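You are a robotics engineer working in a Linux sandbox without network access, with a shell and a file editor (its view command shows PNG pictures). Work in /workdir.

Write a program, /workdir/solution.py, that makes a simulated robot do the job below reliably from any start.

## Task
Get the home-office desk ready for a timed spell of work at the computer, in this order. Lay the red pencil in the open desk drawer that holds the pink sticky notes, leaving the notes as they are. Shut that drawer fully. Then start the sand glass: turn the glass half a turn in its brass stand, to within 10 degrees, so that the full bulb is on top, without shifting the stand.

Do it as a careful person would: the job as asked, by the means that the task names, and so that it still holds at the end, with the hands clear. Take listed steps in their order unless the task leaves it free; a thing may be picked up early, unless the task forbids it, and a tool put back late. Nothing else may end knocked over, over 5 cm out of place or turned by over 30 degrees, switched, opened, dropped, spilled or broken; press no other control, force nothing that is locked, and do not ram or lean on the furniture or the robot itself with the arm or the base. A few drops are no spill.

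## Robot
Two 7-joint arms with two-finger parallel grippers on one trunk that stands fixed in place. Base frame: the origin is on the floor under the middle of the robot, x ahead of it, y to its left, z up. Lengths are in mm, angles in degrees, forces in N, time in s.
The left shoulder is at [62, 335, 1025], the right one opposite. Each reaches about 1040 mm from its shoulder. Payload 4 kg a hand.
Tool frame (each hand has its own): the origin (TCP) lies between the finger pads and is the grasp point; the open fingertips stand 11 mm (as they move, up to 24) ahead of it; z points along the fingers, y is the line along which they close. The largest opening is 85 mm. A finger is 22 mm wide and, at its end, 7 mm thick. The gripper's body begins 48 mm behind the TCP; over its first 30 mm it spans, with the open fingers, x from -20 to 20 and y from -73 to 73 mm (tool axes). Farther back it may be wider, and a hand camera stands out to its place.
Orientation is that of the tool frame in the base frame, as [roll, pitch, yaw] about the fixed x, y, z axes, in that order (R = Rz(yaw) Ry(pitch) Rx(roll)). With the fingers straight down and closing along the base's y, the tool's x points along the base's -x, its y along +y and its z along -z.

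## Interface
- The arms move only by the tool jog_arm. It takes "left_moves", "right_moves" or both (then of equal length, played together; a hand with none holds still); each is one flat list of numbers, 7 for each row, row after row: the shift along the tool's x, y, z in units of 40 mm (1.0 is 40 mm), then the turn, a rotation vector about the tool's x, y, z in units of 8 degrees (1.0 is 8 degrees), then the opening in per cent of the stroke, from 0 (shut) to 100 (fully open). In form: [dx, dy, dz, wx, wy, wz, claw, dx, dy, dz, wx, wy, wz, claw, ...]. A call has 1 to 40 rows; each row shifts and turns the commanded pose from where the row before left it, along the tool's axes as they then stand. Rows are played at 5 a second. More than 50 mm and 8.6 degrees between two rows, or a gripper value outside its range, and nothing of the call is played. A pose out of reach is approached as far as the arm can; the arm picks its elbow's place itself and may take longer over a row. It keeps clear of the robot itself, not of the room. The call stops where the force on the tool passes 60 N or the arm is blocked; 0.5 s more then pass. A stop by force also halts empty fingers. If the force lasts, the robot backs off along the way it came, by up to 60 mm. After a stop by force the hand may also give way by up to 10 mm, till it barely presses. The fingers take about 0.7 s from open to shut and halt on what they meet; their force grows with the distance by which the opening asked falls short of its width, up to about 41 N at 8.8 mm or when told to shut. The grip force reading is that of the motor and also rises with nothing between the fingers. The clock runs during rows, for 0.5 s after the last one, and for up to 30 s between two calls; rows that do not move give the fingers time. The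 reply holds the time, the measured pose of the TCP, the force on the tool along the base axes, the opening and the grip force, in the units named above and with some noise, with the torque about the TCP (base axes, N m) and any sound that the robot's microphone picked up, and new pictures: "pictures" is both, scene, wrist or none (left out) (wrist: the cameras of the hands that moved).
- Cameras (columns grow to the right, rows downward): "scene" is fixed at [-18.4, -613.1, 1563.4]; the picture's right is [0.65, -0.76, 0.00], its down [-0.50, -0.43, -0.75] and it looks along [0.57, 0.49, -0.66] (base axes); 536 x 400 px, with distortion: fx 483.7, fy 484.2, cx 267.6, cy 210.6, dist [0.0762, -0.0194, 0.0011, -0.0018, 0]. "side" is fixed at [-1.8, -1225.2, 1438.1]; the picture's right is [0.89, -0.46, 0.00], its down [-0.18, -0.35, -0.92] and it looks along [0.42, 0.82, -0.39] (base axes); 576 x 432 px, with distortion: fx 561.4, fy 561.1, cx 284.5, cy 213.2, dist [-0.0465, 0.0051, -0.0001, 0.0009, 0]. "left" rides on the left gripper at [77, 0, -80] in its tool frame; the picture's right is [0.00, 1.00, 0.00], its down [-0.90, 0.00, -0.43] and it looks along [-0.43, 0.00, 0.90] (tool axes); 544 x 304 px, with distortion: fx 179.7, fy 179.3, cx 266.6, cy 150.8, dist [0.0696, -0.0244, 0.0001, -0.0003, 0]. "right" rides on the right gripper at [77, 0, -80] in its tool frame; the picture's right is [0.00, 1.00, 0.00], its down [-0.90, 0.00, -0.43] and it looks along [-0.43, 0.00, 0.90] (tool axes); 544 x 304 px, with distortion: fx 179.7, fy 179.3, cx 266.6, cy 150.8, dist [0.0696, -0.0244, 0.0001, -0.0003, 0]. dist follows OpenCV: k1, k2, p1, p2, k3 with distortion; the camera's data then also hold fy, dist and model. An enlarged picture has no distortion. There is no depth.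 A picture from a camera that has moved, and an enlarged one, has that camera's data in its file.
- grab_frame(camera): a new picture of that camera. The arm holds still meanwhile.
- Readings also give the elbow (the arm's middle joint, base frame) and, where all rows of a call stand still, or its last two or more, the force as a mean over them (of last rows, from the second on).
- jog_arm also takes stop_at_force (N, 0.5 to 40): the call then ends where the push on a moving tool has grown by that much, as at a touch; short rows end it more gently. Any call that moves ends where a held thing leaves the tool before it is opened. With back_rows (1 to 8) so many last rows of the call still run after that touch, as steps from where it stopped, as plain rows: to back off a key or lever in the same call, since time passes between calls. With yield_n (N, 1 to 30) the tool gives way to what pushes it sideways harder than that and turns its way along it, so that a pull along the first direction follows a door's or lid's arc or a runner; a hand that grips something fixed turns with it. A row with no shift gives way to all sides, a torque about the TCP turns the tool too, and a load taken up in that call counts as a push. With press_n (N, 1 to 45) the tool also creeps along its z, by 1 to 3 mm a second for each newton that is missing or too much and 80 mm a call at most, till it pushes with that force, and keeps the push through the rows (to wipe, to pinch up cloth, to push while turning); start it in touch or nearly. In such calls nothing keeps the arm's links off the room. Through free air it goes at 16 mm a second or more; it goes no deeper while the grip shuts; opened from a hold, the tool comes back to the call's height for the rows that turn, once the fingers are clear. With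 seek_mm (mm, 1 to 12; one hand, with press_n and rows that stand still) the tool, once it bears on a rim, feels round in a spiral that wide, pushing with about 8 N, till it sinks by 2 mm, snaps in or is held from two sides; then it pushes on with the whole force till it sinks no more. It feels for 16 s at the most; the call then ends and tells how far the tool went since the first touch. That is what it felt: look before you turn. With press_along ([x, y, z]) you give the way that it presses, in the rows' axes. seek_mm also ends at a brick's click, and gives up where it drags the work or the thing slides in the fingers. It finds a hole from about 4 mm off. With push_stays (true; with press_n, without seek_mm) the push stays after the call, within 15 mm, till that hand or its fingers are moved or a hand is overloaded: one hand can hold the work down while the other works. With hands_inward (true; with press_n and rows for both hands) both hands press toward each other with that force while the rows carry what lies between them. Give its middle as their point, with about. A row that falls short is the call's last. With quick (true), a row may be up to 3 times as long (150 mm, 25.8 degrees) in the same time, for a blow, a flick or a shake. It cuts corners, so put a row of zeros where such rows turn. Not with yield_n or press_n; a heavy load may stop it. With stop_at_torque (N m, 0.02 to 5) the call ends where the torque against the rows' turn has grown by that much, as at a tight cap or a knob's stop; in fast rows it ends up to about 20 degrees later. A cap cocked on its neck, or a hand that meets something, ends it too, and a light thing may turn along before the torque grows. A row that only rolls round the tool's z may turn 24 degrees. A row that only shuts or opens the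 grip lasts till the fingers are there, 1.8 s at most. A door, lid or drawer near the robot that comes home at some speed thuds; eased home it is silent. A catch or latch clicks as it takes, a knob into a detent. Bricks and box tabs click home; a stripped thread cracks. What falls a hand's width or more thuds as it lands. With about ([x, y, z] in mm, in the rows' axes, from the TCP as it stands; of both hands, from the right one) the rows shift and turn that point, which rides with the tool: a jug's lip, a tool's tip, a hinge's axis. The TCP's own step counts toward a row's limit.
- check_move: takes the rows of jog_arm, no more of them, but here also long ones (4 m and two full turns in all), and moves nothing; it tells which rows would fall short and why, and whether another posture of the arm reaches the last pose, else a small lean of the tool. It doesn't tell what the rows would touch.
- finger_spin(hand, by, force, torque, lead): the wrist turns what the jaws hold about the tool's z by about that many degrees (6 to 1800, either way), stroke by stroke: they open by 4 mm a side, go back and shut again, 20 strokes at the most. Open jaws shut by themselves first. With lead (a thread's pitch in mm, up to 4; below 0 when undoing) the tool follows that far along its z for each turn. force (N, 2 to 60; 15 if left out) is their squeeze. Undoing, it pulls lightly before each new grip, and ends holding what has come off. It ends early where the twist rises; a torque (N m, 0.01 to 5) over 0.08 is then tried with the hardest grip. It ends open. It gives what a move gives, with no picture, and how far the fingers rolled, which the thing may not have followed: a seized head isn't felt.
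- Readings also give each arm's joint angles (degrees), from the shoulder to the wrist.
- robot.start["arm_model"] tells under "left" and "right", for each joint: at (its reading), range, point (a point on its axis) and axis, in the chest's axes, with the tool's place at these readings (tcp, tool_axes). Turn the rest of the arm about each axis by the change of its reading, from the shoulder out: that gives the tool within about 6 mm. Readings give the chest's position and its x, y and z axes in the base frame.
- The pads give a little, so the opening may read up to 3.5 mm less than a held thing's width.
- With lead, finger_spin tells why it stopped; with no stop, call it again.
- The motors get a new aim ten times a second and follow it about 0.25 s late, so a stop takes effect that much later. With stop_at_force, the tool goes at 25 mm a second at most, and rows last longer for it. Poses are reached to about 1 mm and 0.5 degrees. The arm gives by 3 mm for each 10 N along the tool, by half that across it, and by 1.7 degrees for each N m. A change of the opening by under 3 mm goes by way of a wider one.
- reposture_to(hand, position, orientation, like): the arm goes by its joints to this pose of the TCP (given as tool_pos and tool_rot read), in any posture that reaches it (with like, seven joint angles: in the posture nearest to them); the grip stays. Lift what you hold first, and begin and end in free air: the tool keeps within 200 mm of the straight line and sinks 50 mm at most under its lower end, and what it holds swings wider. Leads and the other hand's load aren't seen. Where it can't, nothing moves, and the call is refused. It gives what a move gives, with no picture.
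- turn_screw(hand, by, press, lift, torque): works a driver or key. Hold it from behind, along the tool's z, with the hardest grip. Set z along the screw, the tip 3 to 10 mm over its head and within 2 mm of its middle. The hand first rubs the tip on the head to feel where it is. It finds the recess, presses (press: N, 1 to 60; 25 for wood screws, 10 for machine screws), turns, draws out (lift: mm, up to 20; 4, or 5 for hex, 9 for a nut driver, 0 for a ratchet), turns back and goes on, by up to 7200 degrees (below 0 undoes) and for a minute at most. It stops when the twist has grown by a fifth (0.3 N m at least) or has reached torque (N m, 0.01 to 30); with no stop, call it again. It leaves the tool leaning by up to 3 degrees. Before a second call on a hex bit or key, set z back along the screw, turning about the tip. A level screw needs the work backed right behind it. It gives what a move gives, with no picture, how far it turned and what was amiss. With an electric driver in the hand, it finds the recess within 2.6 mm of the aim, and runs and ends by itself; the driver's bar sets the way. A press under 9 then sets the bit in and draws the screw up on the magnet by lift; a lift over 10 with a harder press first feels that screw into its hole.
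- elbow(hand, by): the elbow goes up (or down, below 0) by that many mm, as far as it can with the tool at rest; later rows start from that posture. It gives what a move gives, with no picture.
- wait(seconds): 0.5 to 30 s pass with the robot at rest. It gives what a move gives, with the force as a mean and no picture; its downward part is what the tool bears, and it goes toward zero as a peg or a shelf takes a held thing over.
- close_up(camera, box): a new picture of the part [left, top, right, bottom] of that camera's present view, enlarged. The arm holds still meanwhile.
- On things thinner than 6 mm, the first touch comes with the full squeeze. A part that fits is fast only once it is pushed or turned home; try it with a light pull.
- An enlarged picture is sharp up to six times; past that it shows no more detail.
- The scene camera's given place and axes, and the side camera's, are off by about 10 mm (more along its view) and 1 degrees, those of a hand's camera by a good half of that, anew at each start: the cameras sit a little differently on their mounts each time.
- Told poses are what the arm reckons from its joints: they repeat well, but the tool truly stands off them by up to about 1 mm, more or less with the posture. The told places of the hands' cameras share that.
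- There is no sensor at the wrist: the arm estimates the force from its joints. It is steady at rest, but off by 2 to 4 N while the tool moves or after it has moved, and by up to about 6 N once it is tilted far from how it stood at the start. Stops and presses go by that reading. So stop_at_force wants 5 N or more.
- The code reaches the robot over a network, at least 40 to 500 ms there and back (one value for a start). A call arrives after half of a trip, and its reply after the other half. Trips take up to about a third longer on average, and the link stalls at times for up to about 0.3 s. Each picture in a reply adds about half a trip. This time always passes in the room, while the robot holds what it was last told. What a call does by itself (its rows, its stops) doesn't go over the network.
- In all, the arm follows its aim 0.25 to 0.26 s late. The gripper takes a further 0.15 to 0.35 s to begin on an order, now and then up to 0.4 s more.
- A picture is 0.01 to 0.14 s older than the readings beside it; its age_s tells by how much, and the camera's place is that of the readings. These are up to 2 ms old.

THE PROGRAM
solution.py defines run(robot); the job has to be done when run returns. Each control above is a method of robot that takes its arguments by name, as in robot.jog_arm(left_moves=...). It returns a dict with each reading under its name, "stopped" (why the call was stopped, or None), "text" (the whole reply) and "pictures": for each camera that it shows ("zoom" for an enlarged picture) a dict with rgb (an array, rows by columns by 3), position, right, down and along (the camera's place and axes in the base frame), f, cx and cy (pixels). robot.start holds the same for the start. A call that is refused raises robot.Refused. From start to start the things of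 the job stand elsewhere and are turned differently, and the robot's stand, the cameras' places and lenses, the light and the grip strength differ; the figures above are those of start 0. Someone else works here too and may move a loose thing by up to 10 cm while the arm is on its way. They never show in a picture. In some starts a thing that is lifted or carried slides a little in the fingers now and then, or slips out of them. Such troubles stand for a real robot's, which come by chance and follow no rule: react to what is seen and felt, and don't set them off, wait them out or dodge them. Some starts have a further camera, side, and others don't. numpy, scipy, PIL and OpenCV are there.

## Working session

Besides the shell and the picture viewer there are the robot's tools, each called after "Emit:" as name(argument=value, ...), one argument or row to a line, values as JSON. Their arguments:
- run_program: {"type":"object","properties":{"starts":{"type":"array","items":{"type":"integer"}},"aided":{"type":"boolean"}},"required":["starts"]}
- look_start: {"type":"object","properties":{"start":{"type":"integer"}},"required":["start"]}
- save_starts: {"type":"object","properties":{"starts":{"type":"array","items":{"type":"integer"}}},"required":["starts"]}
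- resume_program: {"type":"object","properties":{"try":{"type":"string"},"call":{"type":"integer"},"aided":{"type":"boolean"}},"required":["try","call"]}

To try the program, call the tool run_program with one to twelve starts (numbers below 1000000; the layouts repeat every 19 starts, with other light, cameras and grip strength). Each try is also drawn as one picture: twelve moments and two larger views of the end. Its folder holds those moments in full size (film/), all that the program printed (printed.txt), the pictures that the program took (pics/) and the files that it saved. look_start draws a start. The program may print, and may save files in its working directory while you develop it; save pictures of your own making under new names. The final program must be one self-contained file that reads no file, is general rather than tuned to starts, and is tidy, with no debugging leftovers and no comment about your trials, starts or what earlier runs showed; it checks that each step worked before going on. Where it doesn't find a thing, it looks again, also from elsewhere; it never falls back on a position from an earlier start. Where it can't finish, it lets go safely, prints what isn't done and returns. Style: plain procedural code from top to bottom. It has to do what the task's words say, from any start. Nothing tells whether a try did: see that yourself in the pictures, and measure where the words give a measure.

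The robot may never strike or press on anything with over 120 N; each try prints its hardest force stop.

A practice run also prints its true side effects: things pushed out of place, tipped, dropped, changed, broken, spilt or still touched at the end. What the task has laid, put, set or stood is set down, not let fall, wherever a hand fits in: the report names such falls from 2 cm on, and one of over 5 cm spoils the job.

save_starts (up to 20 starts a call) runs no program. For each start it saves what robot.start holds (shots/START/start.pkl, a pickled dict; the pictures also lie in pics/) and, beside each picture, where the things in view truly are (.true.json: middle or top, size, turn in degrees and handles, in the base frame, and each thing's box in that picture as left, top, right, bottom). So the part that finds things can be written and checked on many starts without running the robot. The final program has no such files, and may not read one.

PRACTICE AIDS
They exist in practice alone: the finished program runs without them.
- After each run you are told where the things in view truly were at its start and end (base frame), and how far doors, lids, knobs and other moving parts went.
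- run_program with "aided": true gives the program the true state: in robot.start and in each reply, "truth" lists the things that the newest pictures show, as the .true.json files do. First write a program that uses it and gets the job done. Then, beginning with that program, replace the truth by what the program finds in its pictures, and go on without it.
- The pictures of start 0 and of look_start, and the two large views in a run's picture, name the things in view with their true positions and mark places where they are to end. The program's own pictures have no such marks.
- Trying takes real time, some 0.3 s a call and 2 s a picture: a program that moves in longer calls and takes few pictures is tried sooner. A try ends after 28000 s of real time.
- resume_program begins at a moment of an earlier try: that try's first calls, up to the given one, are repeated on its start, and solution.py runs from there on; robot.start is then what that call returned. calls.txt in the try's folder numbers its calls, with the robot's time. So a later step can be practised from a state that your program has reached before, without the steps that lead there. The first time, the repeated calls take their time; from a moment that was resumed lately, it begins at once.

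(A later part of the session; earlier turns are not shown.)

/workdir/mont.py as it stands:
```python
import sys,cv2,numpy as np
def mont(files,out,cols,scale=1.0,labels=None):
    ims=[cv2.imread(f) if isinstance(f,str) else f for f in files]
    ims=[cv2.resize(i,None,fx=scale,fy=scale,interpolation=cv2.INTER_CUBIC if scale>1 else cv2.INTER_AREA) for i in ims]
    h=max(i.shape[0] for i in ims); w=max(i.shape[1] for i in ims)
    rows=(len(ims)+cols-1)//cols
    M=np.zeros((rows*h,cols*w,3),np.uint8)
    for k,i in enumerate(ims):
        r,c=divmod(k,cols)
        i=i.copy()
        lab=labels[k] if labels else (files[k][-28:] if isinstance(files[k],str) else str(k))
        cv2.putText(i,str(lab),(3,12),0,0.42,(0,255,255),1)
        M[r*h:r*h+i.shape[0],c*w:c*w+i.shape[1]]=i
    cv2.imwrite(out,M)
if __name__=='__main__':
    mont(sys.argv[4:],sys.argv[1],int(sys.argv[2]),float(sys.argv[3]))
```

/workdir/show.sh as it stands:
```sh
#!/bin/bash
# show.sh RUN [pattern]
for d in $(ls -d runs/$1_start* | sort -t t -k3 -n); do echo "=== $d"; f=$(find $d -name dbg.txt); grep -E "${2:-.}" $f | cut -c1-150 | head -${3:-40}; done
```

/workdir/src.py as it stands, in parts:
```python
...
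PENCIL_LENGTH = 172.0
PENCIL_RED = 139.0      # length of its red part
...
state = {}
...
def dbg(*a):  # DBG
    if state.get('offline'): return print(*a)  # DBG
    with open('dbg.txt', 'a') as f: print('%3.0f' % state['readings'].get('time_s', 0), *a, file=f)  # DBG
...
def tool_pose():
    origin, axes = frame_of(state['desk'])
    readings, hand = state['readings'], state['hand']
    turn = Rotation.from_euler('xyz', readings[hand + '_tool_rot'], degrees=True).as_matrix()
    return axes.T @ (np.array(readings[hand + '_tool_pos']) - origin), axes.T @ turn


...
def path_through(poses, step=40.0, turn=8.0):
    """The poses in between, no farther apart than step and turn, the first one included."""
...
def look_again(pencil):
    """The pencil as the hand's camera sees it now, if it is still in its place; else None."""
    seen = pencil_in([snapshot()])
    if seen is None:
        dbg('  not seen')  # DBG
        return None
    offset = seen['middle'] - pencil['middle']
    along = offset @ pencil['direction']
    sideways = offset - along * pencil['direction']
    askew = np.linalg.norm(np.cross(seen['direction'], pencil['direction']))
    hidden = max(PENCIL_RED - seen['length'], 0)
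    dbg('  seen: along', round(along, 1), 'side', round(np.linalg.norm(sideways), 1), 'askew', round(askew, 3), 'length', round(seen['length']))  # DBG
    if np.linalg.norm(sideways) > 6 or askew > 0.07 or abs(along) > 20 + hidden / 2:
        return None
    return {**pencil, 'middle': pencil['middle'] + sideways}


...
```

Emit:
run_program(
  starts=[30,23,25,35,26,39,48,49],
)

```text
start 30: the program ran to its end; ended at 196 s after 118 calls; force stops 0; side effects: none; picture: runs/013_start30/film.png
truly, at the start (base frame, mm): pencil middle [593.0, -213.0, 754.0], turned -90.0 degrees; left desk drawer floor top [405.0, -147.0, 637.0], turned -90.0 degrees; left desk drawer middle [405.0, -147.0, 656.0], slid to 200.0 (shut 0.0, open 320.0); sand glass frame middle [824.0, -73.0, 895.0], turned to 0.0 degrees (shut 0.0, open 180.0); ctrl key middle [524.0, -352.0, 761.0], slid to -0.0 (shut 0.0, open 2.0); alt key middle [524.0, -377.0, 761.0], slid to -0.0 (shut 0.0, open 2.0); shift key middle [544.0, -362.0, 761.0], slid to -0.0 (shut 0.0, open 2.0); caps key middle [565.0, -357.0, 761.0], slid to -0.0 (shut 0.0, open 2.0); z key middle [544.0, -394.0, 761.0], slid to -0.0 (shut 0.0, open 2.0); a key middle [565.0, -384.0, 761.0], slid to -0.0 (shut 0.0, open 2.0); x key middle [544.0, -413.0, 761.0], slid to -0.0 (shut 0.0, open 2.0); tab key middle [585.0, -355.0, 761.0], slid to -0.0 (shut 0.0, open 2.0); s key middle [565.0, -403.0, 761.0], slid to -0.0 (shut 0.0, open 2.0); space key middle [524.0, -442.0, 761.0], slid to -0.0 (shut 0.0, open 2.0); q key middle [585.0, -379.0, 761.0], slid to -0.0 (shut 0.0, open 2.0); c key middle [544.0, -433.0, 761.0], slid to -0.0 (shut 0.0, open 2.0)
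truly, at the end (base frame, mm): pencil middle [560.0, -222.0, 641.0], turned -179.0 degrees; left desk drawer middle [605.0, -147.0, 656.0], slid to -0.0 (shut 0.0, open 320.0); sand glass frame middle [824.0, -71.0, 895.0], turned to 176.5 degrees (shut 0.0, open 180.0); potted succulent middle [756.0, -153.0, 810.0], turned -90.0 degrees; sand glass middle [824.0, -59.0, 828.0], turned -88.0 degrees; computer screen middle [812.0, -418.0, 1015.0], turned to -0.0 degrees (shut 0.0, open 18.0); sticky notes middle [620.0, -66.0, 642.0], turned -73.0 degrees; esc key middle [626.0, -355.0, 761.0], slid to -0.0 (shut 0.0, open 2.0); one key middle [606.0, -350.0, 761.0], slid to -0.0 (shut 0.0, open 2.0); tab key middle [585.0, -355.0, 761.0], slid to -0.0 (shut 0.0, open 2.0); dishwasher sign middle [316.0, 816.0, 738.0], turned -90.0 degrees; two key middle [606.0, -369.0, 761.0], slid to -0.0 (shut 0.0, open 2.0)
truly, parts that move: left desk drawer slides from 0 (shut) to 320 (open) mm: 200 at the start, -0 to 200 on the way, -0 at the end; sand glass frame turns from 0 (shut) to 180 (open) degrees: 0 at the start, 0 to 176.5 on the way, 176.5 at the end; ctrl key slides from 0 (shut) to 2 (open) mm: -0 at the start, -0 to -0 on the way, -0 at the end; alt key slides from 0 (shut) to 2 (open) mm: -0 at the start, -0 to -0 on the way, -0 at the end; shift key slides from 0 (shut) to 2 (open) mm: -0 at the start, -0 to -0 on the way, -0 at the end; caps key slides from 0 (shut) to 2 (open) mm: -0 at the start, -0 to -0 on the way, -0 at the end; z key slides from 0 (shut) to 2 (open) mm: -0 at the start, -0 to -0 on the way, -0 at the end; a key slides from 0 (shut) to 2 (open) mm: -0 at the start, -0 to -0 on the way, -0 at the end
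The glass is turned by 177 degrees; its stand is 2 mm from where it was.
Done: the pencil is in the drawer, the drawer is shut and the sand glass runs.

start 23: the program ran to its end; ended at 201 s after 119 calls; force stops 0; side effects: none; picture: runs/013_start23/film.png
truly, at the start (base frame, mm): pencil middle [887.0, 104.0, 754.0], turned -111.0 degrees; left desk drawer floor top [744.0, 42.0, 637.0], turned -45.0 degrees; left desk drawer middle [744.0, 42.0, 656.0], slid to 200.0 (shut 0.0, open 320.0); sand glass frame middle [973.0, 376.0, 895.0], turned to 0.0 degrees (shut 0.0, open 180.0)
truly, at the end (base frame, mm): pencil middle [916.0, 90.0, 641.0], turned -135.0 degrees; left desk drawer middle [885.0, 183.0, 656.0], slid to -0.0 (shut 0.0, open 320.0); sand glass frame middle [973.0, 376.0, 895.0], turned to 178.3 degrees (shut 0.0, open 180.0); potted succulent middle [982.0, 271.0, 810.0], turned -45.0 degrees; sand glass middle [965.0, 384.0, 828.0], turned -45.0 degrees; computer screen middle [1223.0, 138.0, 1015.0], turned to -0.0 degrees (shut 0.0, open 18.0); sticky notes middle [838.0, 251.0, 642.0], turned -28.0 degrees; one key middle [1029.0, 40.0, 761.0], slid to -0.0 (shut 0.0, open 2.0); esc key middle [1047.0, 51.0, 761.0], slid to -0.0 (shut 0.0, open 2.0); tab key middle [1018.0, 22.0, 761.0], slid to -0.0 (shut 0.0, open 2.0); two key middle [1043.0, 26.0, 761.0], slid to -0.0 (shut 0.0, open 2.0); caps key middle [1006.0, 6.0, 761.0], slid to -0.0 (shut 0.0, open 2.0); sticky notes middle [841.0, 135.0, 642.0], turned -45.0 degrees; function one key middle [1065.0, 34.0, 761.0], slid to -0.0 (shut 0.0, open 2.0)
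truly, parts that move: left desk drawer slides from 0 (shut) to 320 (open) mm: 200 at the start, -0 to 200 on the way, -0 at the end; sand glass frame turns from 0 (shut) to 180 (open) degrees: 0 at the start, 0 to 178.3 on the way, 178.3 at the end; ctrl key slides from 0 (shut) to 2 (open) mm: -0 at the start, -0 to -0 on the way, -0 at the end; alt key slides from 0 (shut) to 2 (open) mm: -0 at the start, -0 to -0 on the way, -0 at the end; shift key slides from 0 (shut) to 2 (open) mm: -0 at the start, -0 to -0 on the way, -0 at the end; caps key slides from 0 (shut) to 2 (open) mm: -0 at the start, -0 to -0 on the way, -0 at the end; z key slides from 0 (shut) to 2 (open) mm: -0 at the start, -0 to -0 on the way, -0 at the end; tab key slides from 0 (shut) to 2 (open) mm: -0 at the start, -0 to -0 on the way, -0 at the end
The glass is turned by 178 degrees; its stand is 2 mm from where it was.
Done: the pencil is in the drawer, the drawer is shut and the sand glass runs.

start 25: the program ran to its end; ended at 209 s after 126 calls; force stops 0; side effects: none; picture: runs/013_start25/film.png
truly, at the start (base frame, mm): pencil middle [638.0, 145.0, 754.0], turned 165.0 degrees; left desk drawer floor top [455.0, 3.0, 637.0], turned -90.0 degrees; left desk drawer middle [455.0, 3.0, 656.0], slid to 200.0 (shut 0.0, open 320.0); sand glass frame middle [854.0, 46.0, 895.0], turned to 0.0 degrees (shut 0.0, open 180.0); ctrl key middle [574.0, -202.0, 761.0], slid to -0.0 (shut 0.0, open 2.0); alt key middle [574.0, -227.0, 761.0], slid to -0.0 (shut 0.0, open 2.0); shift key middle [594.0, -212.0, 761.0], slid to -0.0 (shut 0.0, open 2.0); caps key middle [615.0, -207.0, 761.0], slid to -0.0 (shut 0.0, open 2.0); z key middle [594.0, -244.0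, 761.0], slid to -0.0 (shut 0.0, open 2.0); tab key middle [635.0, -205.0, 761.0], slid to -0.0 (shut 0.0, open 2.0); a key middle [615.0, -234.0, 761.0], slid to -0.0 (shut 0.0, open 2.0); x key middle [594.0, -263.0, 761.0], slid to -0.0 (shut 0.0, open 2.0); one key middle [656.0, -200.0, 761.0], slid to -0.0 (shut 0.0, open 2.0); q key middle [635.0, -229.0, 761.0], slid to -0.0 (shut 0.0, open 2.0); s key middle [615.0, -254.0, 761.0], slid to -0.0 (shut 0.0, open 2.0); space key middle [574.0, -292.0, 761.0], slid to -0.0 (shut 0.0, open 2.0)
truly, at the end (base frame, mm): pencil middle [638.0, 145.0, 754.0], turned 165.0 degrees; left desk drawer floor top [455.0, 3.0, 637.0], turned -90.0 degrees; left desk drawer middle [455.0, 3.0, 656.0], slid to 200.0 (shut 0.0, open 320.0); sand glass frame middle [854.0, 46.0, 895.0], turned to 0.0 degrees (shut 0.0, open 180.0); ctrl key middle [574.0, -202.0, 761.0], slid to -0.0 (shut 0.0, open 2.0); shift key middle [594.0, -212.0, 761.0], slid to -0.0 (shut 0.0, open 2.0); alt key middle [574.0, -227.0, 761.0], slid to -0.0 (shut 0.0, open 2.0); caps key middle [615.0, -207.0, 761.0], slid to -0.0 (shut 0.0, open 2.0); tab key middle [635.0, -205.0, 761.0], slid to -0.0 (shut 0.0, open 2.0); one key middle [656.0, -200.0, 761.0], slid to -0.0 (shut 0.0, open 2.0); z key middle [594.0, -244.0, 761.0], slid to -0.0 (shut 0.0, open 2.0); a key middle [615.0, -234.0, 761.0], slid to -0.0 (shut 0.0, open 2.0); q key middle [635.0, -229.0, 761.0], slid to -0.0 (shut 0.0, open 2.0); two key middle [656.0, -219.0, 761.0], slid to -0.0 (shut 0.0, open 2.0); esc key middle [676.0, -205.0, 761.0], slid to -0.0 (shut 0.0, open 2.0); x key middle [594.0, -263.0, 761.0], slid to -0.0 (shut 0.0, open 2.0)
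truly, parts that move: left desk drawer slides from 0 (shut) to 320 (open) mm: 200 at the start, 200 to 200 on the way, 200 at the end; sand glass frame turns from 0 (shut) to 180 (open) degrees: 0 at the start, 0 to 0 on the way, 0 at the end; ctrl key slides from 0 (shut) to 2 (open) mm: -0 at the start, -0 to -0 on the way, -0 at the end; alt key slides from 0 (shut) to 2 (open) mm: -0 at the start, -0 to -0 on the way, -0 at the end; shift key slides from 0 (shut) to 2 (open) mm: -0 at the start, -0 to -0 on the way, -0 at the end; caps key slides from 0 (shut) to 2 (open) mm: -0 at the start, -0 to -0 on the way, -0 at the end; z key slides from 0 (shut) to 2 (open) mm: -0 at the start, -0 to -0 on the way, -0 at the end; tab key slides from 0 (shut) to 2 (open) mm: -0 at the start, -0 to -0 on the way, -0 at the end
Stopped: the pencil could not be picked up. Not done: lay the pencil in the drawer; shut the drawer; turn the sand glass.

start 35: the program ran to its end; ended at 198 s after 106 calls; force stops 0; side effects: none; picture: runs/013_start35/film.png
truly, at the start (base frame, mm): pencil middle [801.0, -99.0, 754.0], turned -107.0 degrees; left desk drawer floor top [555.0, -96.0, 637.0], turned -90.0 degrees; left desk drawer middle [555.0, -96.0, 656.0], slid to 200.0 (shut 0.0, open 320.0); sand glass frame middle [954.0, -64.0, 895.0], turned to 0.0 degrees (shut 0.0, open 180.0); ctrl key middle [674.0, -302.0, 761.0], slid to -0.0 (shut 0.0, open 2.0); alt key middle [674.0, -327.0, 761.0], slid to -0.0 (shut 0.0, open 2.0); shift key middle [694.0, -312.0, 761.0], slid to -0.0 (shut 0.0, open 2.0); z key middle [694.0, -344.0, 761.0], slid to -0.0 (shut 0.0, open 2.0); caps key middle [715.0, -307.0, 761.0], slid to -0.0 (shut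 0.0, open 2.0); sticky notes middle [490.0, -100.0, 642.0], turned -90.0 degrees
truly, at the end (base frame, mm): pencil middle [770.0, -182.0, 641.0], turned 178.0 degrees; left desk drawer middle [755.0, -96.0, 656.0], slid to -0.0 (shut 0.0, open 320.0); sand glass frame middle [954.0, -64.0, 895.0], turned to 177.3 degrees (shut 0.0, open 180.0); potted succulent middle [886.0, -145.0, 810.0], turned -90.0 degrees; sand glass middle [954.0, -53.0, 828.0], turned -90.0 degrees; dishwasher start button middle [462.0, 696.0, 837.0], slid to -0.0 (shut 0.0, open 2.0); computer screen middle [962.0, -368.0, 1015.0], turned to -0.0 degrees (shut 0.0, open 18.0); esc key middle [776.0, -305.0, 761.0], slid to -0.0 (shut 0.0, open 2.0); one key middle [756.0, -300.0, 761.0], slid to -0.0 (shut 0.0, open 2.0); tab key middle [735.0, -305.0, 761.0], slid to -0.0 (shut 0.0, open 2.0); two key middle [756.0, -319.0, 761.0], slid to -0.0 (shut 0.0, open 2.0); caps key middle [715.0, -307.0, 761.0], slid to -0.0 (shut 0.0, open 2.0); function one key middle [776.0, -329.0, 761.0], slid to -0.0 (shut 0.0, open 2.0); q key middle [735.0, -329.0, 761.0], slid to -0.0 (shut 0.0, open 2.0); shift key middle [694.0, -312.0, 761.0], slid to -0.0 (shut 0.0, open 2.0); sticky notes middle [770.0, -15.0, 642.0], turned -73.0 degrees
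truly, parts that move: left desk drawer slides from 0 (shut) to 320 (open) mm: 200 at the start, -0 to 200 on the way, -0 at the end; sand glass frame turns from 0 (shut) to 180 (open) degrees: 0 at the start, 0 to 177.3 on the way, 177.3 at the end; ctrl key slides from 0 (shut) to 2 (open) mm: -0 at the start, -0 to -0 on the way, -0 at the end; alt key slides from 0 (shut) to 2 (open) mm: -0 at the start, -0 to -0 on the way, -0 at the end; shift key slides from 0 (shut) to 2 (open) mm: -0 at the start, -0 to -0 on the way, -0 at the end; z key slides from 0 (shut) to 2 (open) mm: -0 at the start, -0 to -0 on the way, -0 at the end; caps key slides from 0 (shut) to 2 (open) mm: -0 at the start, -0 to -0 on the way, -0 at the end; dishwasher start button slides from 0 (shut) to 2 (open) mm: -0 at the start, -0 to -0 on the way, -0 at the end
The glass is turned by 177 degrees; its stand is 1 mm from where it was.
Done: the pencil is in the drawer, the drawer is shut and the sand glass runs.

start 26: the program ran to its end; ended at 195 s after 106 calls; force stops 0; side effects: none; picture: runs/013_start26/film.png
truly, at the start (base frame, mm): pencil middle [547.0, -77.0, 754.0], turned -21.0 degrees; left desk drawer floor top [455.0, 4.0, 637.0], turned -90.0 degrees; left desk drawer middle [455.0, 4.0, 656.0], slid to 200.0 (shut 0.0, open 320.0); sand glass frame middle [854.0, 47.0, 895.0], turned to 0.0 degrees (shut 0.0, open 180.0)
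truly, at the end (base frame, mm): pencil middle [623.0, -75.0, 641.0], turned 0.0 degrees; left desk drawer middle [655.0, 4.0, 656.0], slid to -0.0 (shut 0.0, open 320.0); sand glass frame middle [854.0, 47.0, 895.0], turned to 176.6 degrees (shut 0.0, open 180.0); potted succulent middle [786.0, -34.0, 810.0], turned -90.0 degrees; sand glass middle [854.0, 58.0, 828.0], turned -90.0 degrees; computer screen middle [862.0, -268.0, 1015.0], turned to -0.0 degrees (shut 0.0, open 18.0); esc key middle [676.0, -205.0, 761.0], slid to -0.0 (shut 0.0, open 2.0); one key middle [656.0, -200.0, 761.0], slid to -0.0 (shut 0.0, open 2.0); tab key middle [635.0, -205.0, 761.0], slid to -0.0 (shut 0.0, open 2.0); two key middle [656.0, -219.0, 761.0], slid to -0.0 (shut 0.0, open 2.0); caps key middle [615.0, -207.0, 761.0], slid to -0.0 (shut 0.0, open 2.0); function one key middle [676.0, -229.0, 761.0], slid to -0.0 (shut 0.0, open 2.0); sticky notes middle [670.0, 85.0, 642.0], turned -73.0 degrees; shift key middle [594.0, -212.0, 761.0], slid to -0.0 (shut 0.0, open 2.0); q key middle [635.0, -229.0, 761.0], slid to -0.0 (shut 0.0, open 2.0); ctrl key middle [574.0, -202.0, 761.0], slid to -0.0 (shut 0.0, open 2.0)
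truly, parts that move: left desk drawer slides from 0 (shut) to 320 (open) mm: 200 at the start, -0 to 200 on the way, -0 at the end; sand glass frame turns from 0 (shut) to 180 (open) degrees: 0 at the start, 0 to 176.6 on the way, 176.6 at the end; number pad clear key slides from 0 (shut) to 2 (open) mm: -0 at the start, -0 to -0 on the way, -0 at the end; ctrl key slides from 0 (shut) to 2 (open) mm: -0 at the start, -0 to -0 on the way, -0 at the end; alt key slides from 0 (shut) to 2 (open) mm: -0 at the start, -0 to -0 on the way, -0 at the end; shift key slides from 0 (shut) to 2 (open) mm: -0 at the start, -0 to -0 on the way, -0 at the end; caps key slides from 0 (shut) to 2 (open) mm: -0 at the start, -0 to -0 on the way, -0 at the end; z key slides from 0 (shut) to 2 (open) mm: -0 at the start, -0 to -0 on the way, -0 at the end
The glass is turned by 177 degrees; its stand is 2 mm from where it was.
Done: the pencil is in the drawer, the drawer is shut and the sand glass runs.

start 39: the program ran to its end; ended at 216 s after 118 calls; force stops 0; side effects: none; picture: runs/013_start39/film.png
truly, at the start (base frame, mm): pencil middle [666.0, 414.0, 754.0], turned -159.0 degrees; left desk drawer floor top [496.0, 289.0, 637.0], turned -45.0 degrees; left desk drawer middle [496.0, 289.0, 656.0], slid to 200.0 (shut 0.0, open 320.0); sand glass frame middle [739.0, 637.0, 895.0], turned to 0.0 degrees (shut 0.0, open 180.0)
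truly, at the end (base frame, mm): pencil middle [659.0, 345.0, 641.0], turned -134.0 degrees; left desk drawer middle [638.0, 430.0, 656.0], slid to -0.0 (shut 0.0, open 320.0); sand glass frame middle [738.0, 638.0, 895.0], turned to 178.1 degrees (shut 0.0, open 180.0); potted succulent middle [748.0, 532.0, 810.0], turned -45.0 degrees; sand glass middle [729.0, 646.0, 828.0], turned -43.0 degrees; computer screen middle [976.0, 385.0, 1015.0], turned to -0.0 degrees (shut 0.0, open 18.0); sticky notes middle [591.0, 498.0, 642.0], turned -28.0 degrees; esc key middle [800.0, 298.0, 761.0], slid to -0.0 (shut 0.0, open 2.0); one key middle [782.0, 287.0, 761.0], slid to -0.0 (shut 0.0, open 2.0); tab key middle [771.0, 269.0, 761.0], slid to -0.0 (shut 0.0, open 2.0); two key middle [796.0, 273.0, 761.0], slid to -0.0 (shut 0.0, open 2.0); caps key middle [758.0, 253.0, 761.0], slid to -0.0 (shut 0.0, open 2.0); function one key middle [817.0, 281.0, 761.0], slid to -0.0 (shut 0.0, open 2.0)
truly, parts that move: left desk drawer slides from 0 (shut) to 320 (open) mm: 200 at the start, -0 to 200 on the way, -0 at the end; sand glass frame turns from 0 (shut) to 180 (open) degrees: 0 at the start, 0 to 178.1 on the way, 178.1 at the end; ctrl key slides from 0 (shut) to 2 (open) mm: -0 at the start, -0 to -0 on the way, -0 at the end; alt key slides from 0 (shut) to 2 (open) mm: -0 at the start, -0 to -0 on the way, -0 at the end; shift key slides from 0 (shut) to 2 (open) mm: -0 at the start, -0 to -0 on the way, -0 at the end; caps key slides from 0 (shut) to 2 (open) mm: -0 at the start, -0 to -0 on the way, -0 at the end; z key slides from 0 (shut) to 2 (open) mm: -0 at the start, -0 to -0 on the way, -0 at the end; tab key slides from 0 (shut) to 2 (open) mm: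 -0 at the start, -0 to -0 on the way, -0 at the end
The glass is turned by 178 degrees; its stand is 2 mm from where it was.
Done: the pencil is in the drawer, the drawer is shut and the sand glass runs.

start 48: the program ran to its end; ended at 199 s after 106 calls; force stops 0; side effects: none; picture: runs/013_start48/film.png
truly, at the start (base frame, mm): pencil middle [654.0, 25.0, 754.0], turned -26.0 degrees; left desk drawer floor top [455.0, -96.0, 637.0], turned -90.0 degrees; left desk drawer middle [455.0, -96.0, 656.0], slid to 200.0 (shut 0.0, open 320.0); sand glass frame middle [876.0, -22.0, 895.0], turned to 0.0 degrees (shut 0.0, open 180.0)
truly, at the end (base frame, mm): pencil middle [625.0, -151.0, 641.0], turned 0.0 degrees; left desk drawer middle [655.0, -96.0, 656.0], slid to -0.0 (shut 0.0, open 320.0); sand glass frame middle [876.0, -21.0, 895.0], turned to 175.7 degrees (shut 0.0, open 180.0); potted succulent middle [806.0, -103.0, 810.0], turned -90.0 degrees; sand glass middle [876.0, -9.0, 828.0], turned -88.0 degrees; computer screen middle [862.0, -368.0, 1015.0], turned to -0.0 degrees (shut 0.0, open 18.0); sticky notes middle [670.0, -15.0, 642.0], turned -73.0 degrees; esc key middle [676.0, -305.0, 761.0], slid to -0.0 (shut 0.0, open 2.0); one key middle [656.0, -300.0, 761.0], slid to -0.0 (shut 0.0, open 2.0); tab key middle [635.0, -305.0, 761.0], slid to -0.0 (shut 0.0, open 2.0); two key middle [656.0, -319.0, 761.0], slid to -0.0 (shut 0.0, open 2.0); caps key middle [615.0, -307.0, 761.0], slid to -0.0 (shut 0.0, open 2.0)
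truly, parts that move: left desk drawer slides from 0 (shut) to 320 (open) mm: 200 at the start, -0 to 200 on the way, -0 at the end; sand glass frame turns from 0 (shut) to 180 (open) degrees: 0 at the start, 0 to 175.7 on the way, 175.7 at the end; ctrl key slides from 0 (shut) to 2 (open) mm: -0 at the start, -0 to -0 on the way, -0 at the end; alt key slides from 0 (shut) to 2 (open) mm: -0 at the start, -0 to -0 on the way, -0 at the end; shift key slides from 0 (shut) to 2 (open) mm: -0 at the start, -0 to -0 on the way, -0 at the end; caps key slides from 0 (shut) to 2 (open) mm: -0 at the start, -0 to -0 on the way, -0 at the end; z key slides from 0 (shut) to 2 (open) mm: -0 at the start, -0 to -0 on the way, -0 at the end; tab key slides from 0 (shut) to 2 (open) mm: -0 at the start, -0 to -0 on the way, -0 at the end
The glass is turned by 176 degrees; its stand is 2 mm from where it was.
Done: the pencil is in the drawer, the drawer is shut and the sand glass runs.

start 49: the program ran to its end; ended at 181 s after 106 calls; force stops 0; side effects: none; picture: runs/013_start49/film.png
truly, at the start (base frame, mm): pencil middle [593.0, -213.0, 754.0], turned -90.0 degrees; left desk drawer floor top [405.0, -147.0, 637.0], turned -90.0 degrees; left desk drawer middle [405.0, -147.0, 656.0], slid to 200.0 (shut 0.0, open 320.0); sand glass frame middle [824.0, -73.0, 895.0], turned to 0.0 degrees (shut 0.0, open 180.0); ctrl key middle [524.0, -352.0, 761.0], slid to -0.0 (shut 0.0, open 2.0); alt key middle [524.0, -377.0, 761.0], slid to -0.0 (shut 0.0, open 2.0); shift key middle [544.0, -362.0, 761.0], slid to -0.0 (shut 0.0, open 2.0); caps key middle [565.0, -357.0, 761.0], slid to -0.0 (shut 0.0, open 2.0); z key middle [544.0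, -394.0, 761.0], slid to -0.0 (shut 0.0, open 2.0); a key middle [565.0, -384.0, 761.0], slid to -0.0 (shut 0.0, open 2.0); x key middle [544.0, -413.0, 761.0], slid to -0.0 (shut 0.0, open 2.0); tab key middle [585.0, -355.0, 761.0], slid to -0.0 (shut 0.0, open 2.0)
truly, at the end (base frame, mm): pencil middle [561.0, -221.0, 641.0], turned -179.0 degrees; left desk drawer middle [605.0, -147.0, 656.0], slid to -0.0 (shut 0.0, open 320.0); sand glass frame middle [824.0, -71.0, 895.0], turned to 177.4 degrees (shut 0.0, open 180.0); potted succulent middle [756.0, -153.0, 810.0], turned -90.0 degrees; sand glass middle [824.0, -59.0, 828.0], turned -88.0 degrees; computer screen middle [812.0, -418.0, 1015.0], turned to -0.0 degrees (shut 0.0, open 18.0); sticky notes middle [620.0, -66.0, 642.0], turned -73.0 degrees; esc key middle [626.0, -355.0, 761.0], slid to -0.0 (shut 0.0, open 2.0); one key middle [606.0, -350.0, 761.0], slid to -0.0 (shut 0.0, open 2.0); tab key middle [585.0, -355.0, 761.0], slid to -0.0 (shut 0.0, open 2.0); dishwasher sign middle [316.0, 816.0, 738.0], turned -90.0 degrees; two key middle [606.0, -369.0, 761.0], slid to -0.0 (shut 0.0, open 2.0)
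truly, parts that move: left desk drawer slides from 0 (shut) to 320 (open) mm: 200 at the start, -0 to 200 on the way, -0 at the end; sand glass frame turns from 0 (shut) to 180 (open) degrees: 0 at the start, 0 to 177.4 on the way, 177.4 at the end; ctrl key slides from 0 (shut) to 2 (open) mm: -0 at the start, -0 to -0 on the way, -0 at the end; alt key slides from 0 (shut) to 2 (open) mm: -0 at the start, -0 to -0 on the way, -0 at the end; shift key slides from 0 (shut) to 2 (open) mm: -0 at the start, -0 to -0 on the way, -0 at the end; caps key slides from 0 (shut) to 2 (open) mm: -0 at the start, -0 to -0 on the way, -0 at the end; z key slides from 0 (shut) to 2 (open) mm: -0 at the start, -0 to -0 on the way, -0 at the end; a key slides from 0 (shut) to 2 (open) mm: -0 at the start, -0 to -0 on the way, -0 at the end
The glass is turned by 177 degrees; its stand is 0 mm from where it was.
Done: the pencil is in the drawer, the drawer is shut and the sand glass runs.
```

```bash
cd /workdir && cat runs/013_start25/dbg.txt | cut -c1-200 | head -40; ./show.sh 013 "ARM|STOP|CHECK|UNWIND|short|refused|rake|slide"; ls runs/013_start25/pics/*.png | xargs -n1 basename | tr '\n' ' '
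```

```text
 18 rough desk [487.2  -9.2  -0.5 200. ] lead 2.98
 46 desk [482.1   3.6   0.2 197.2] mount [-2.59 -0.88 -6.95  0.68 -0.21 -0.42] agree 0.98
 46 spot glass [368.8  42.3   0.   -0. ] 0.97
 46   plant rel [[-67.0, -79.0]]
 46 pencil [152.3 144.3 754. ] base [633.7 148.6 754. ] 165.6 137 None
 46   rake plan 40 0 34 10 14
 53   seen: along -12.1 side 4.7 askew 0.001 length 157
 58   touch at -2.9
 58   seen: along -32.2 side 5.2 askew 0.008 length 119
 64 pencil [150.2 142.8 754. ] base [631.6 147.1 754. ] 165.2 135 None
 64   rake plan 40 0 34 10 14
 69   seen: along -29.4 side 2.7 askew 0.001 length 126
 74 pencil [150.  142.7 754. ] base [631.5 147.  754. ] 165.2 136 None
 74   rake plan 40 0 34 10 14
 78    short by [-1.4  0.6 -1.6] [33.0, 60.0, 0.0, 61.4, -146.7, -74.0, 57.7]
 79   seen: along -12.9 side 2.6 askew 0.005 length 158
 84   touch at -2.9
 84   seen: along -33.4 side 3.0 askew 0.0 length 120
 90 pencil [149.4 142.9 754. ] base [630.9 147.1 754. ] 165.1 135 None
 90   rake plan 40 0 34 10 14
 96   seen: along -13.8 side 2.4 askew 0.005 length 159
100   touch at -2.8
100   seen: along -33.3 side 2.8 askew 0.0 length 121
106 pencil [150.  142.6 754. ] base [631.4 146.8 754. ] 165.3 135 None
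106   rake plan 40 0 34 10 14
112   seen: along -13.2 side 2.5 askew 0.001 length 158
117   touch at -2.9
117   seen: along -33.0 side 2.6 askew 0.003 length 121
123 pencil [149.8 142.9 754. ] base [631.2 147.1 754. ] 165.2 135 None
123   rake plan 40 0 34 10 14
128   seen: along -13.4 side 2.6 askew 0.001 length 158
133   touch at -2.9
133   seen: along -33.2 side 2.8 askew 0.002 length 120
139 pencil [149.8 142.5 754. ] base [631.2 146.8 754. ] 165.2 134 None
139   rake plan 40 0 34 10 14
145   seen: along -12.6 side 2.3 askew 0.001 length 158
149   touch at -2.8
149   seen: along -32.9 side 2.9 askew 0.001 length 119
155 pencil [149.9 143.1 754. ] base [631.3 147.3 754. ] 165.2 135 None
155   rake plan 40 0 34 10 14
=== runs/013_start23
 18    short by [ 1.3  0.8 -1.4] [22.9, 27.5, -1.0, 65.8, -0.1, 62.3, 0.3]
 41   rake plan 130 0 34 10 22
 53    short by [0.3 0.  6.6] [9.7, 74.7, -14.2, 37.0, 13.0, 34.9, 2.8]
 60    short by [ 1.  -1.  -1.8] [9.6, 69.1, -12.6, 40.3, 12.0, 61.4, 2.5]
 61    short by [-1.1  1.8 -4. ] [10.1, 70.5, -12.6, 36.3, 11.9, 64.4, 2.9]
 81   slide [ 10. -13. -82.]
119    short by [-5.1  0.5 -2.1] [43.1, 80.5, 23.1, 37.9, 13.3, 59.7, -91.0]
=== runs/013_start25
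 46   rake plan 40 0 34 10 14
 64   rake plan 40 0 34 10 14
 74   rake plan 40 0 34 10 14
 78    short by [-1.4  0.6 -1.6] [33.0, 60.0, 0.0, 61.4, -146.7, -74.0, 57.7]
 90   rake plan 40 0 34 10 14
106   rake plan 40 0 34 10 14
123   rake plan 40 0 34 10 14
139   rake plan 40 0 34 10 14
155   rake plan 40 0 34 10 14
172   rake plan 40 0 34 10 14
188   rake plan 40 0 34 10 14
=== runs/013_start26
 67   slide [-14. -79.]
106    short by [-2.9  0.1 -1.1] [93.1, 70.2, 54.2, 118.3, -119.5, 19.2, 46.0]
=== runs/013_start30
 81   slide [ 13. -11.]
119    short by [-2.7 -0.3 -1.3] [76.7, 59.7, 30.0, 137.5, -9.9, -30.2, -54.7]
=== runs/013_start35
 61   slide [  -7.  -21. -117.]
101    short by [-3.7  0.3 -1.9] [64.1, 62.3, 39.6, 117.6, 25.5, -19.6, -76.7]
107    short by [-0.9 -1.9  0.8] [67.4, 43.0, 40.5, 122.9, 27.3, -7.2, -70.2]
=== runs/013_start39
 42    short by [0.3 1.4 1.4] [-15.6, 39.7, -49.1, 84.7, 48.1, 68.9, -90.6]
 84   slide [ 13. -11.]
123    short by [-3.1  0.1 -1.8] [58.1, 62.8, 41.6, 125.0, 23.2, -6.0, -105.1]
=== runs/013_start48
 65   slide [-13.]
106    short by [-2.8  0.1 -1.6] [83.5, 68.2, 50.3, 131.9, -150.6, 30.5, 85.7]
195    short by [-1.9  0.1  1.1] [66.9, 58.7, 42.2, 57.4, -142.9, -50.9, 88.3]
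=== runs/013_start49
 37    short by [2.2 0.5 1. ] [12.6, 11.9, -7.3, 115.7, 10.4, 37.6, -24.7]
 64   slide [  8. -14.]
103    short by [-2.8 -0.8 -1.5] [73.7, 58.4, 25.5, 137.0, -18.0, -30.4, -46.3]
000_left.png 000_right.png 000_scene.png 000_side.png 006_left.png 010_left.png 014_left.png 018_left.png 021_left.png 025_left.png 030_left.png 034_left.png 039_left.png 044_left.png 047_left.png 052_left.png 056_left.png 061_left.png 066_left.png 070_left.png 075_left.png 080_left.png 083_left.png 088_left.png 093_left.png 096_left.png 101_left.png 106_left.png 109_left.png 114_left.png 119_left.png 122_left.png 127_left.png 131_left.png 135_left.png 139_left.png 144_left.png 147_left.png 152_left.png 
```

```bash
cd /workdir && python3 mont.py v/a.png 2 1.4 runs/013_start25/pics/{030,034}_left.png
```

```text
(no output)
```

View /workdir/v/a.png

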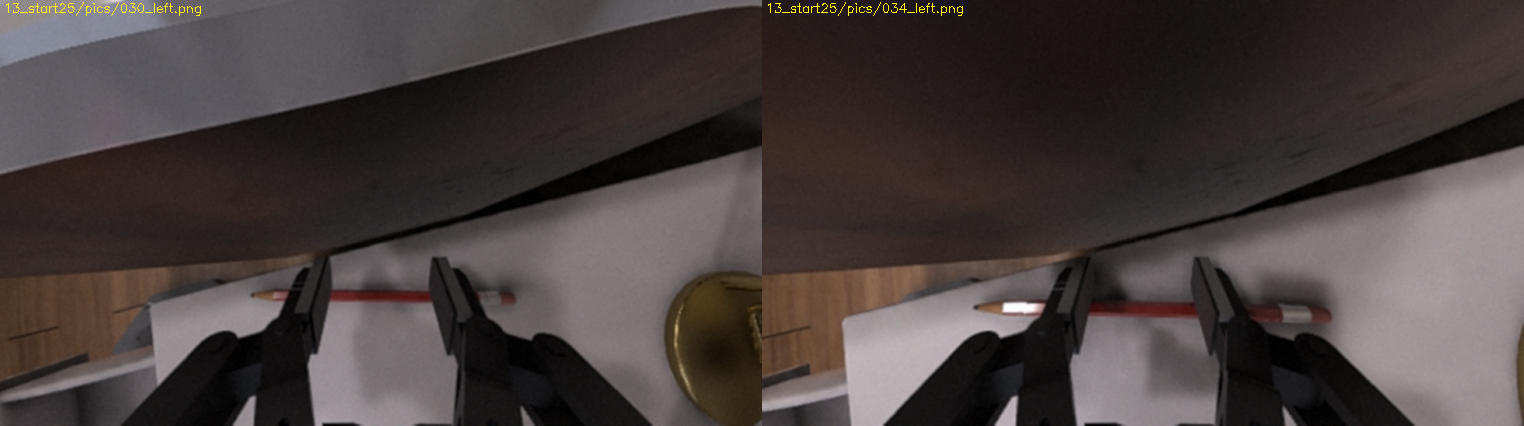

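```bash
cd /workdir && python3 - <<'E'
s=open('src.py').read()
s=s.replace("""    hidden = max(PENCIL_RED - seen['length'], 0)
""","""    beyond = abs(along) + (seen['length'] - PENCIL_LENGTH) / 2      # part of it may be hidden
""")
s=s.replace("askew > 0.07 or abs(along) > 20 + hidden / 2:","askew > 0.07 or beyond > 20:")
open('src.py','w').write(s)
E
grep -h "seen:" runs/01[23]*/dbg.txt runs/009*/dbg.txt | awk '{a=$4<0?-$4:$4; print a+($10-172)/2, $6, $8}' | sort -n | awk '{printf "%s/%s/%s  ", $1,$2,$3}'
```

```text
-25.3/52.7/0.03  -19/0.6/0.011  -17.8/0.9/0.001  -16.5/1.2/0.007  -12.7/0.4/0.002  -12.4/2.7/0.009  -11.9/0.2/0.001  -11.6/0.2/0.008  -11.6/0.9/0.002  -11.2/99.0/0.027  -11/0.1/0.001  -10.2/0.1/0.003  -10/0.4/0.01  -8.6/0.1/0.001  -6.3/0.8/0.001  -5.4/0.7/0.0  0.5/1.4/0.002  1.1/0.2/0.002  1.2/40.6/0.009  2.3/0.0/0.001  2.6/0.6/0.001  2.6/1.2/0.023  2.8/0.2/0.01  3.1/0.3/0.003  3.7/0.3/0.0  3.8/0.0/0.003  4.4/0.2/0.001  4.4/0.8/0.0  4.4/0.8/0.0  4.5/0.1/0.003  4.6/0.2/0.002  4.6/0.2/0.004  4.6/4.7/0.001  5/0.5/0.005  5.2/0.1/0.0  5.5/0.1/0.002  5.6/2.3/0.001  5.7/5.2/0.008  5.8/2.5/0.006  5.9/2.6/0.005  6/2.4/0.0  6.2/2.5/0.001  6.4/0.2/0.003  6.4/2.6/0.001  6.4/2.7/0.001  6.4/2.9/0.001  6.6/2.6/0.003  6.8/0.6/0.001  7/35.6/0.004  7/35.7/0.003  7/35.9/0.002  7.2/2.8/0.002  7.2/35.5/0.004  7.2/35.6/0.003  7.3/2.4/0.005  7.4/3.0/0.0  7.5/2.6/0.003  7.8/2.8/0.0  7.8/35.2/0.002  7.9/3.1/0.004  8/2.9/0.001  8/35.2/0.002  8.1/3.0/0.001  8.3/35.7/0.001  8.4/35.8/0.002  8.7/0.0/0.0  12.7/78.6/0.036  34.6/71.0/0.074  
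```

```bash
cd /workdir && cat > exp2.py <<'E'


_move = move
def move(poses, gap, step=40.0, **options):
    if state.get('load') is not None and gap == 0 and not state.get('dropped'):
        mode = MODES[int(abs(state['robot'].start['left_tool_pos'][0]) * 10 + abs(state['robot'].start['right_tool_pos'][1]) * 10) % len(MODES)]
        path = path_through([tool_pose(), *poses], step)
        at = None
        if step == 25 and mode in 'ABC':
            at = path[{'A': len(path) // 4, 'B': len(path) * 6 // 10, 'C': -1}[mode]]
        if step == 10 and mode in 'DE':
            at = poses[0] if mode == 'D' else path[3]
        if at is not None:
            state['dropped'] = True
            _move([at], 0, step)
            _move([tool_pose()] * 3, 30); _move([tool_pose()] * 4, 0)
            dbg('DROPPED', mode, at[0].round())
            return 'lost'
    return _move(poses, gap, step, **options)


def turn_glass():
    pass
MODES = 'BCDE'
E
cat src.py exp2.py > solution.py
```

```text
(no output)
```

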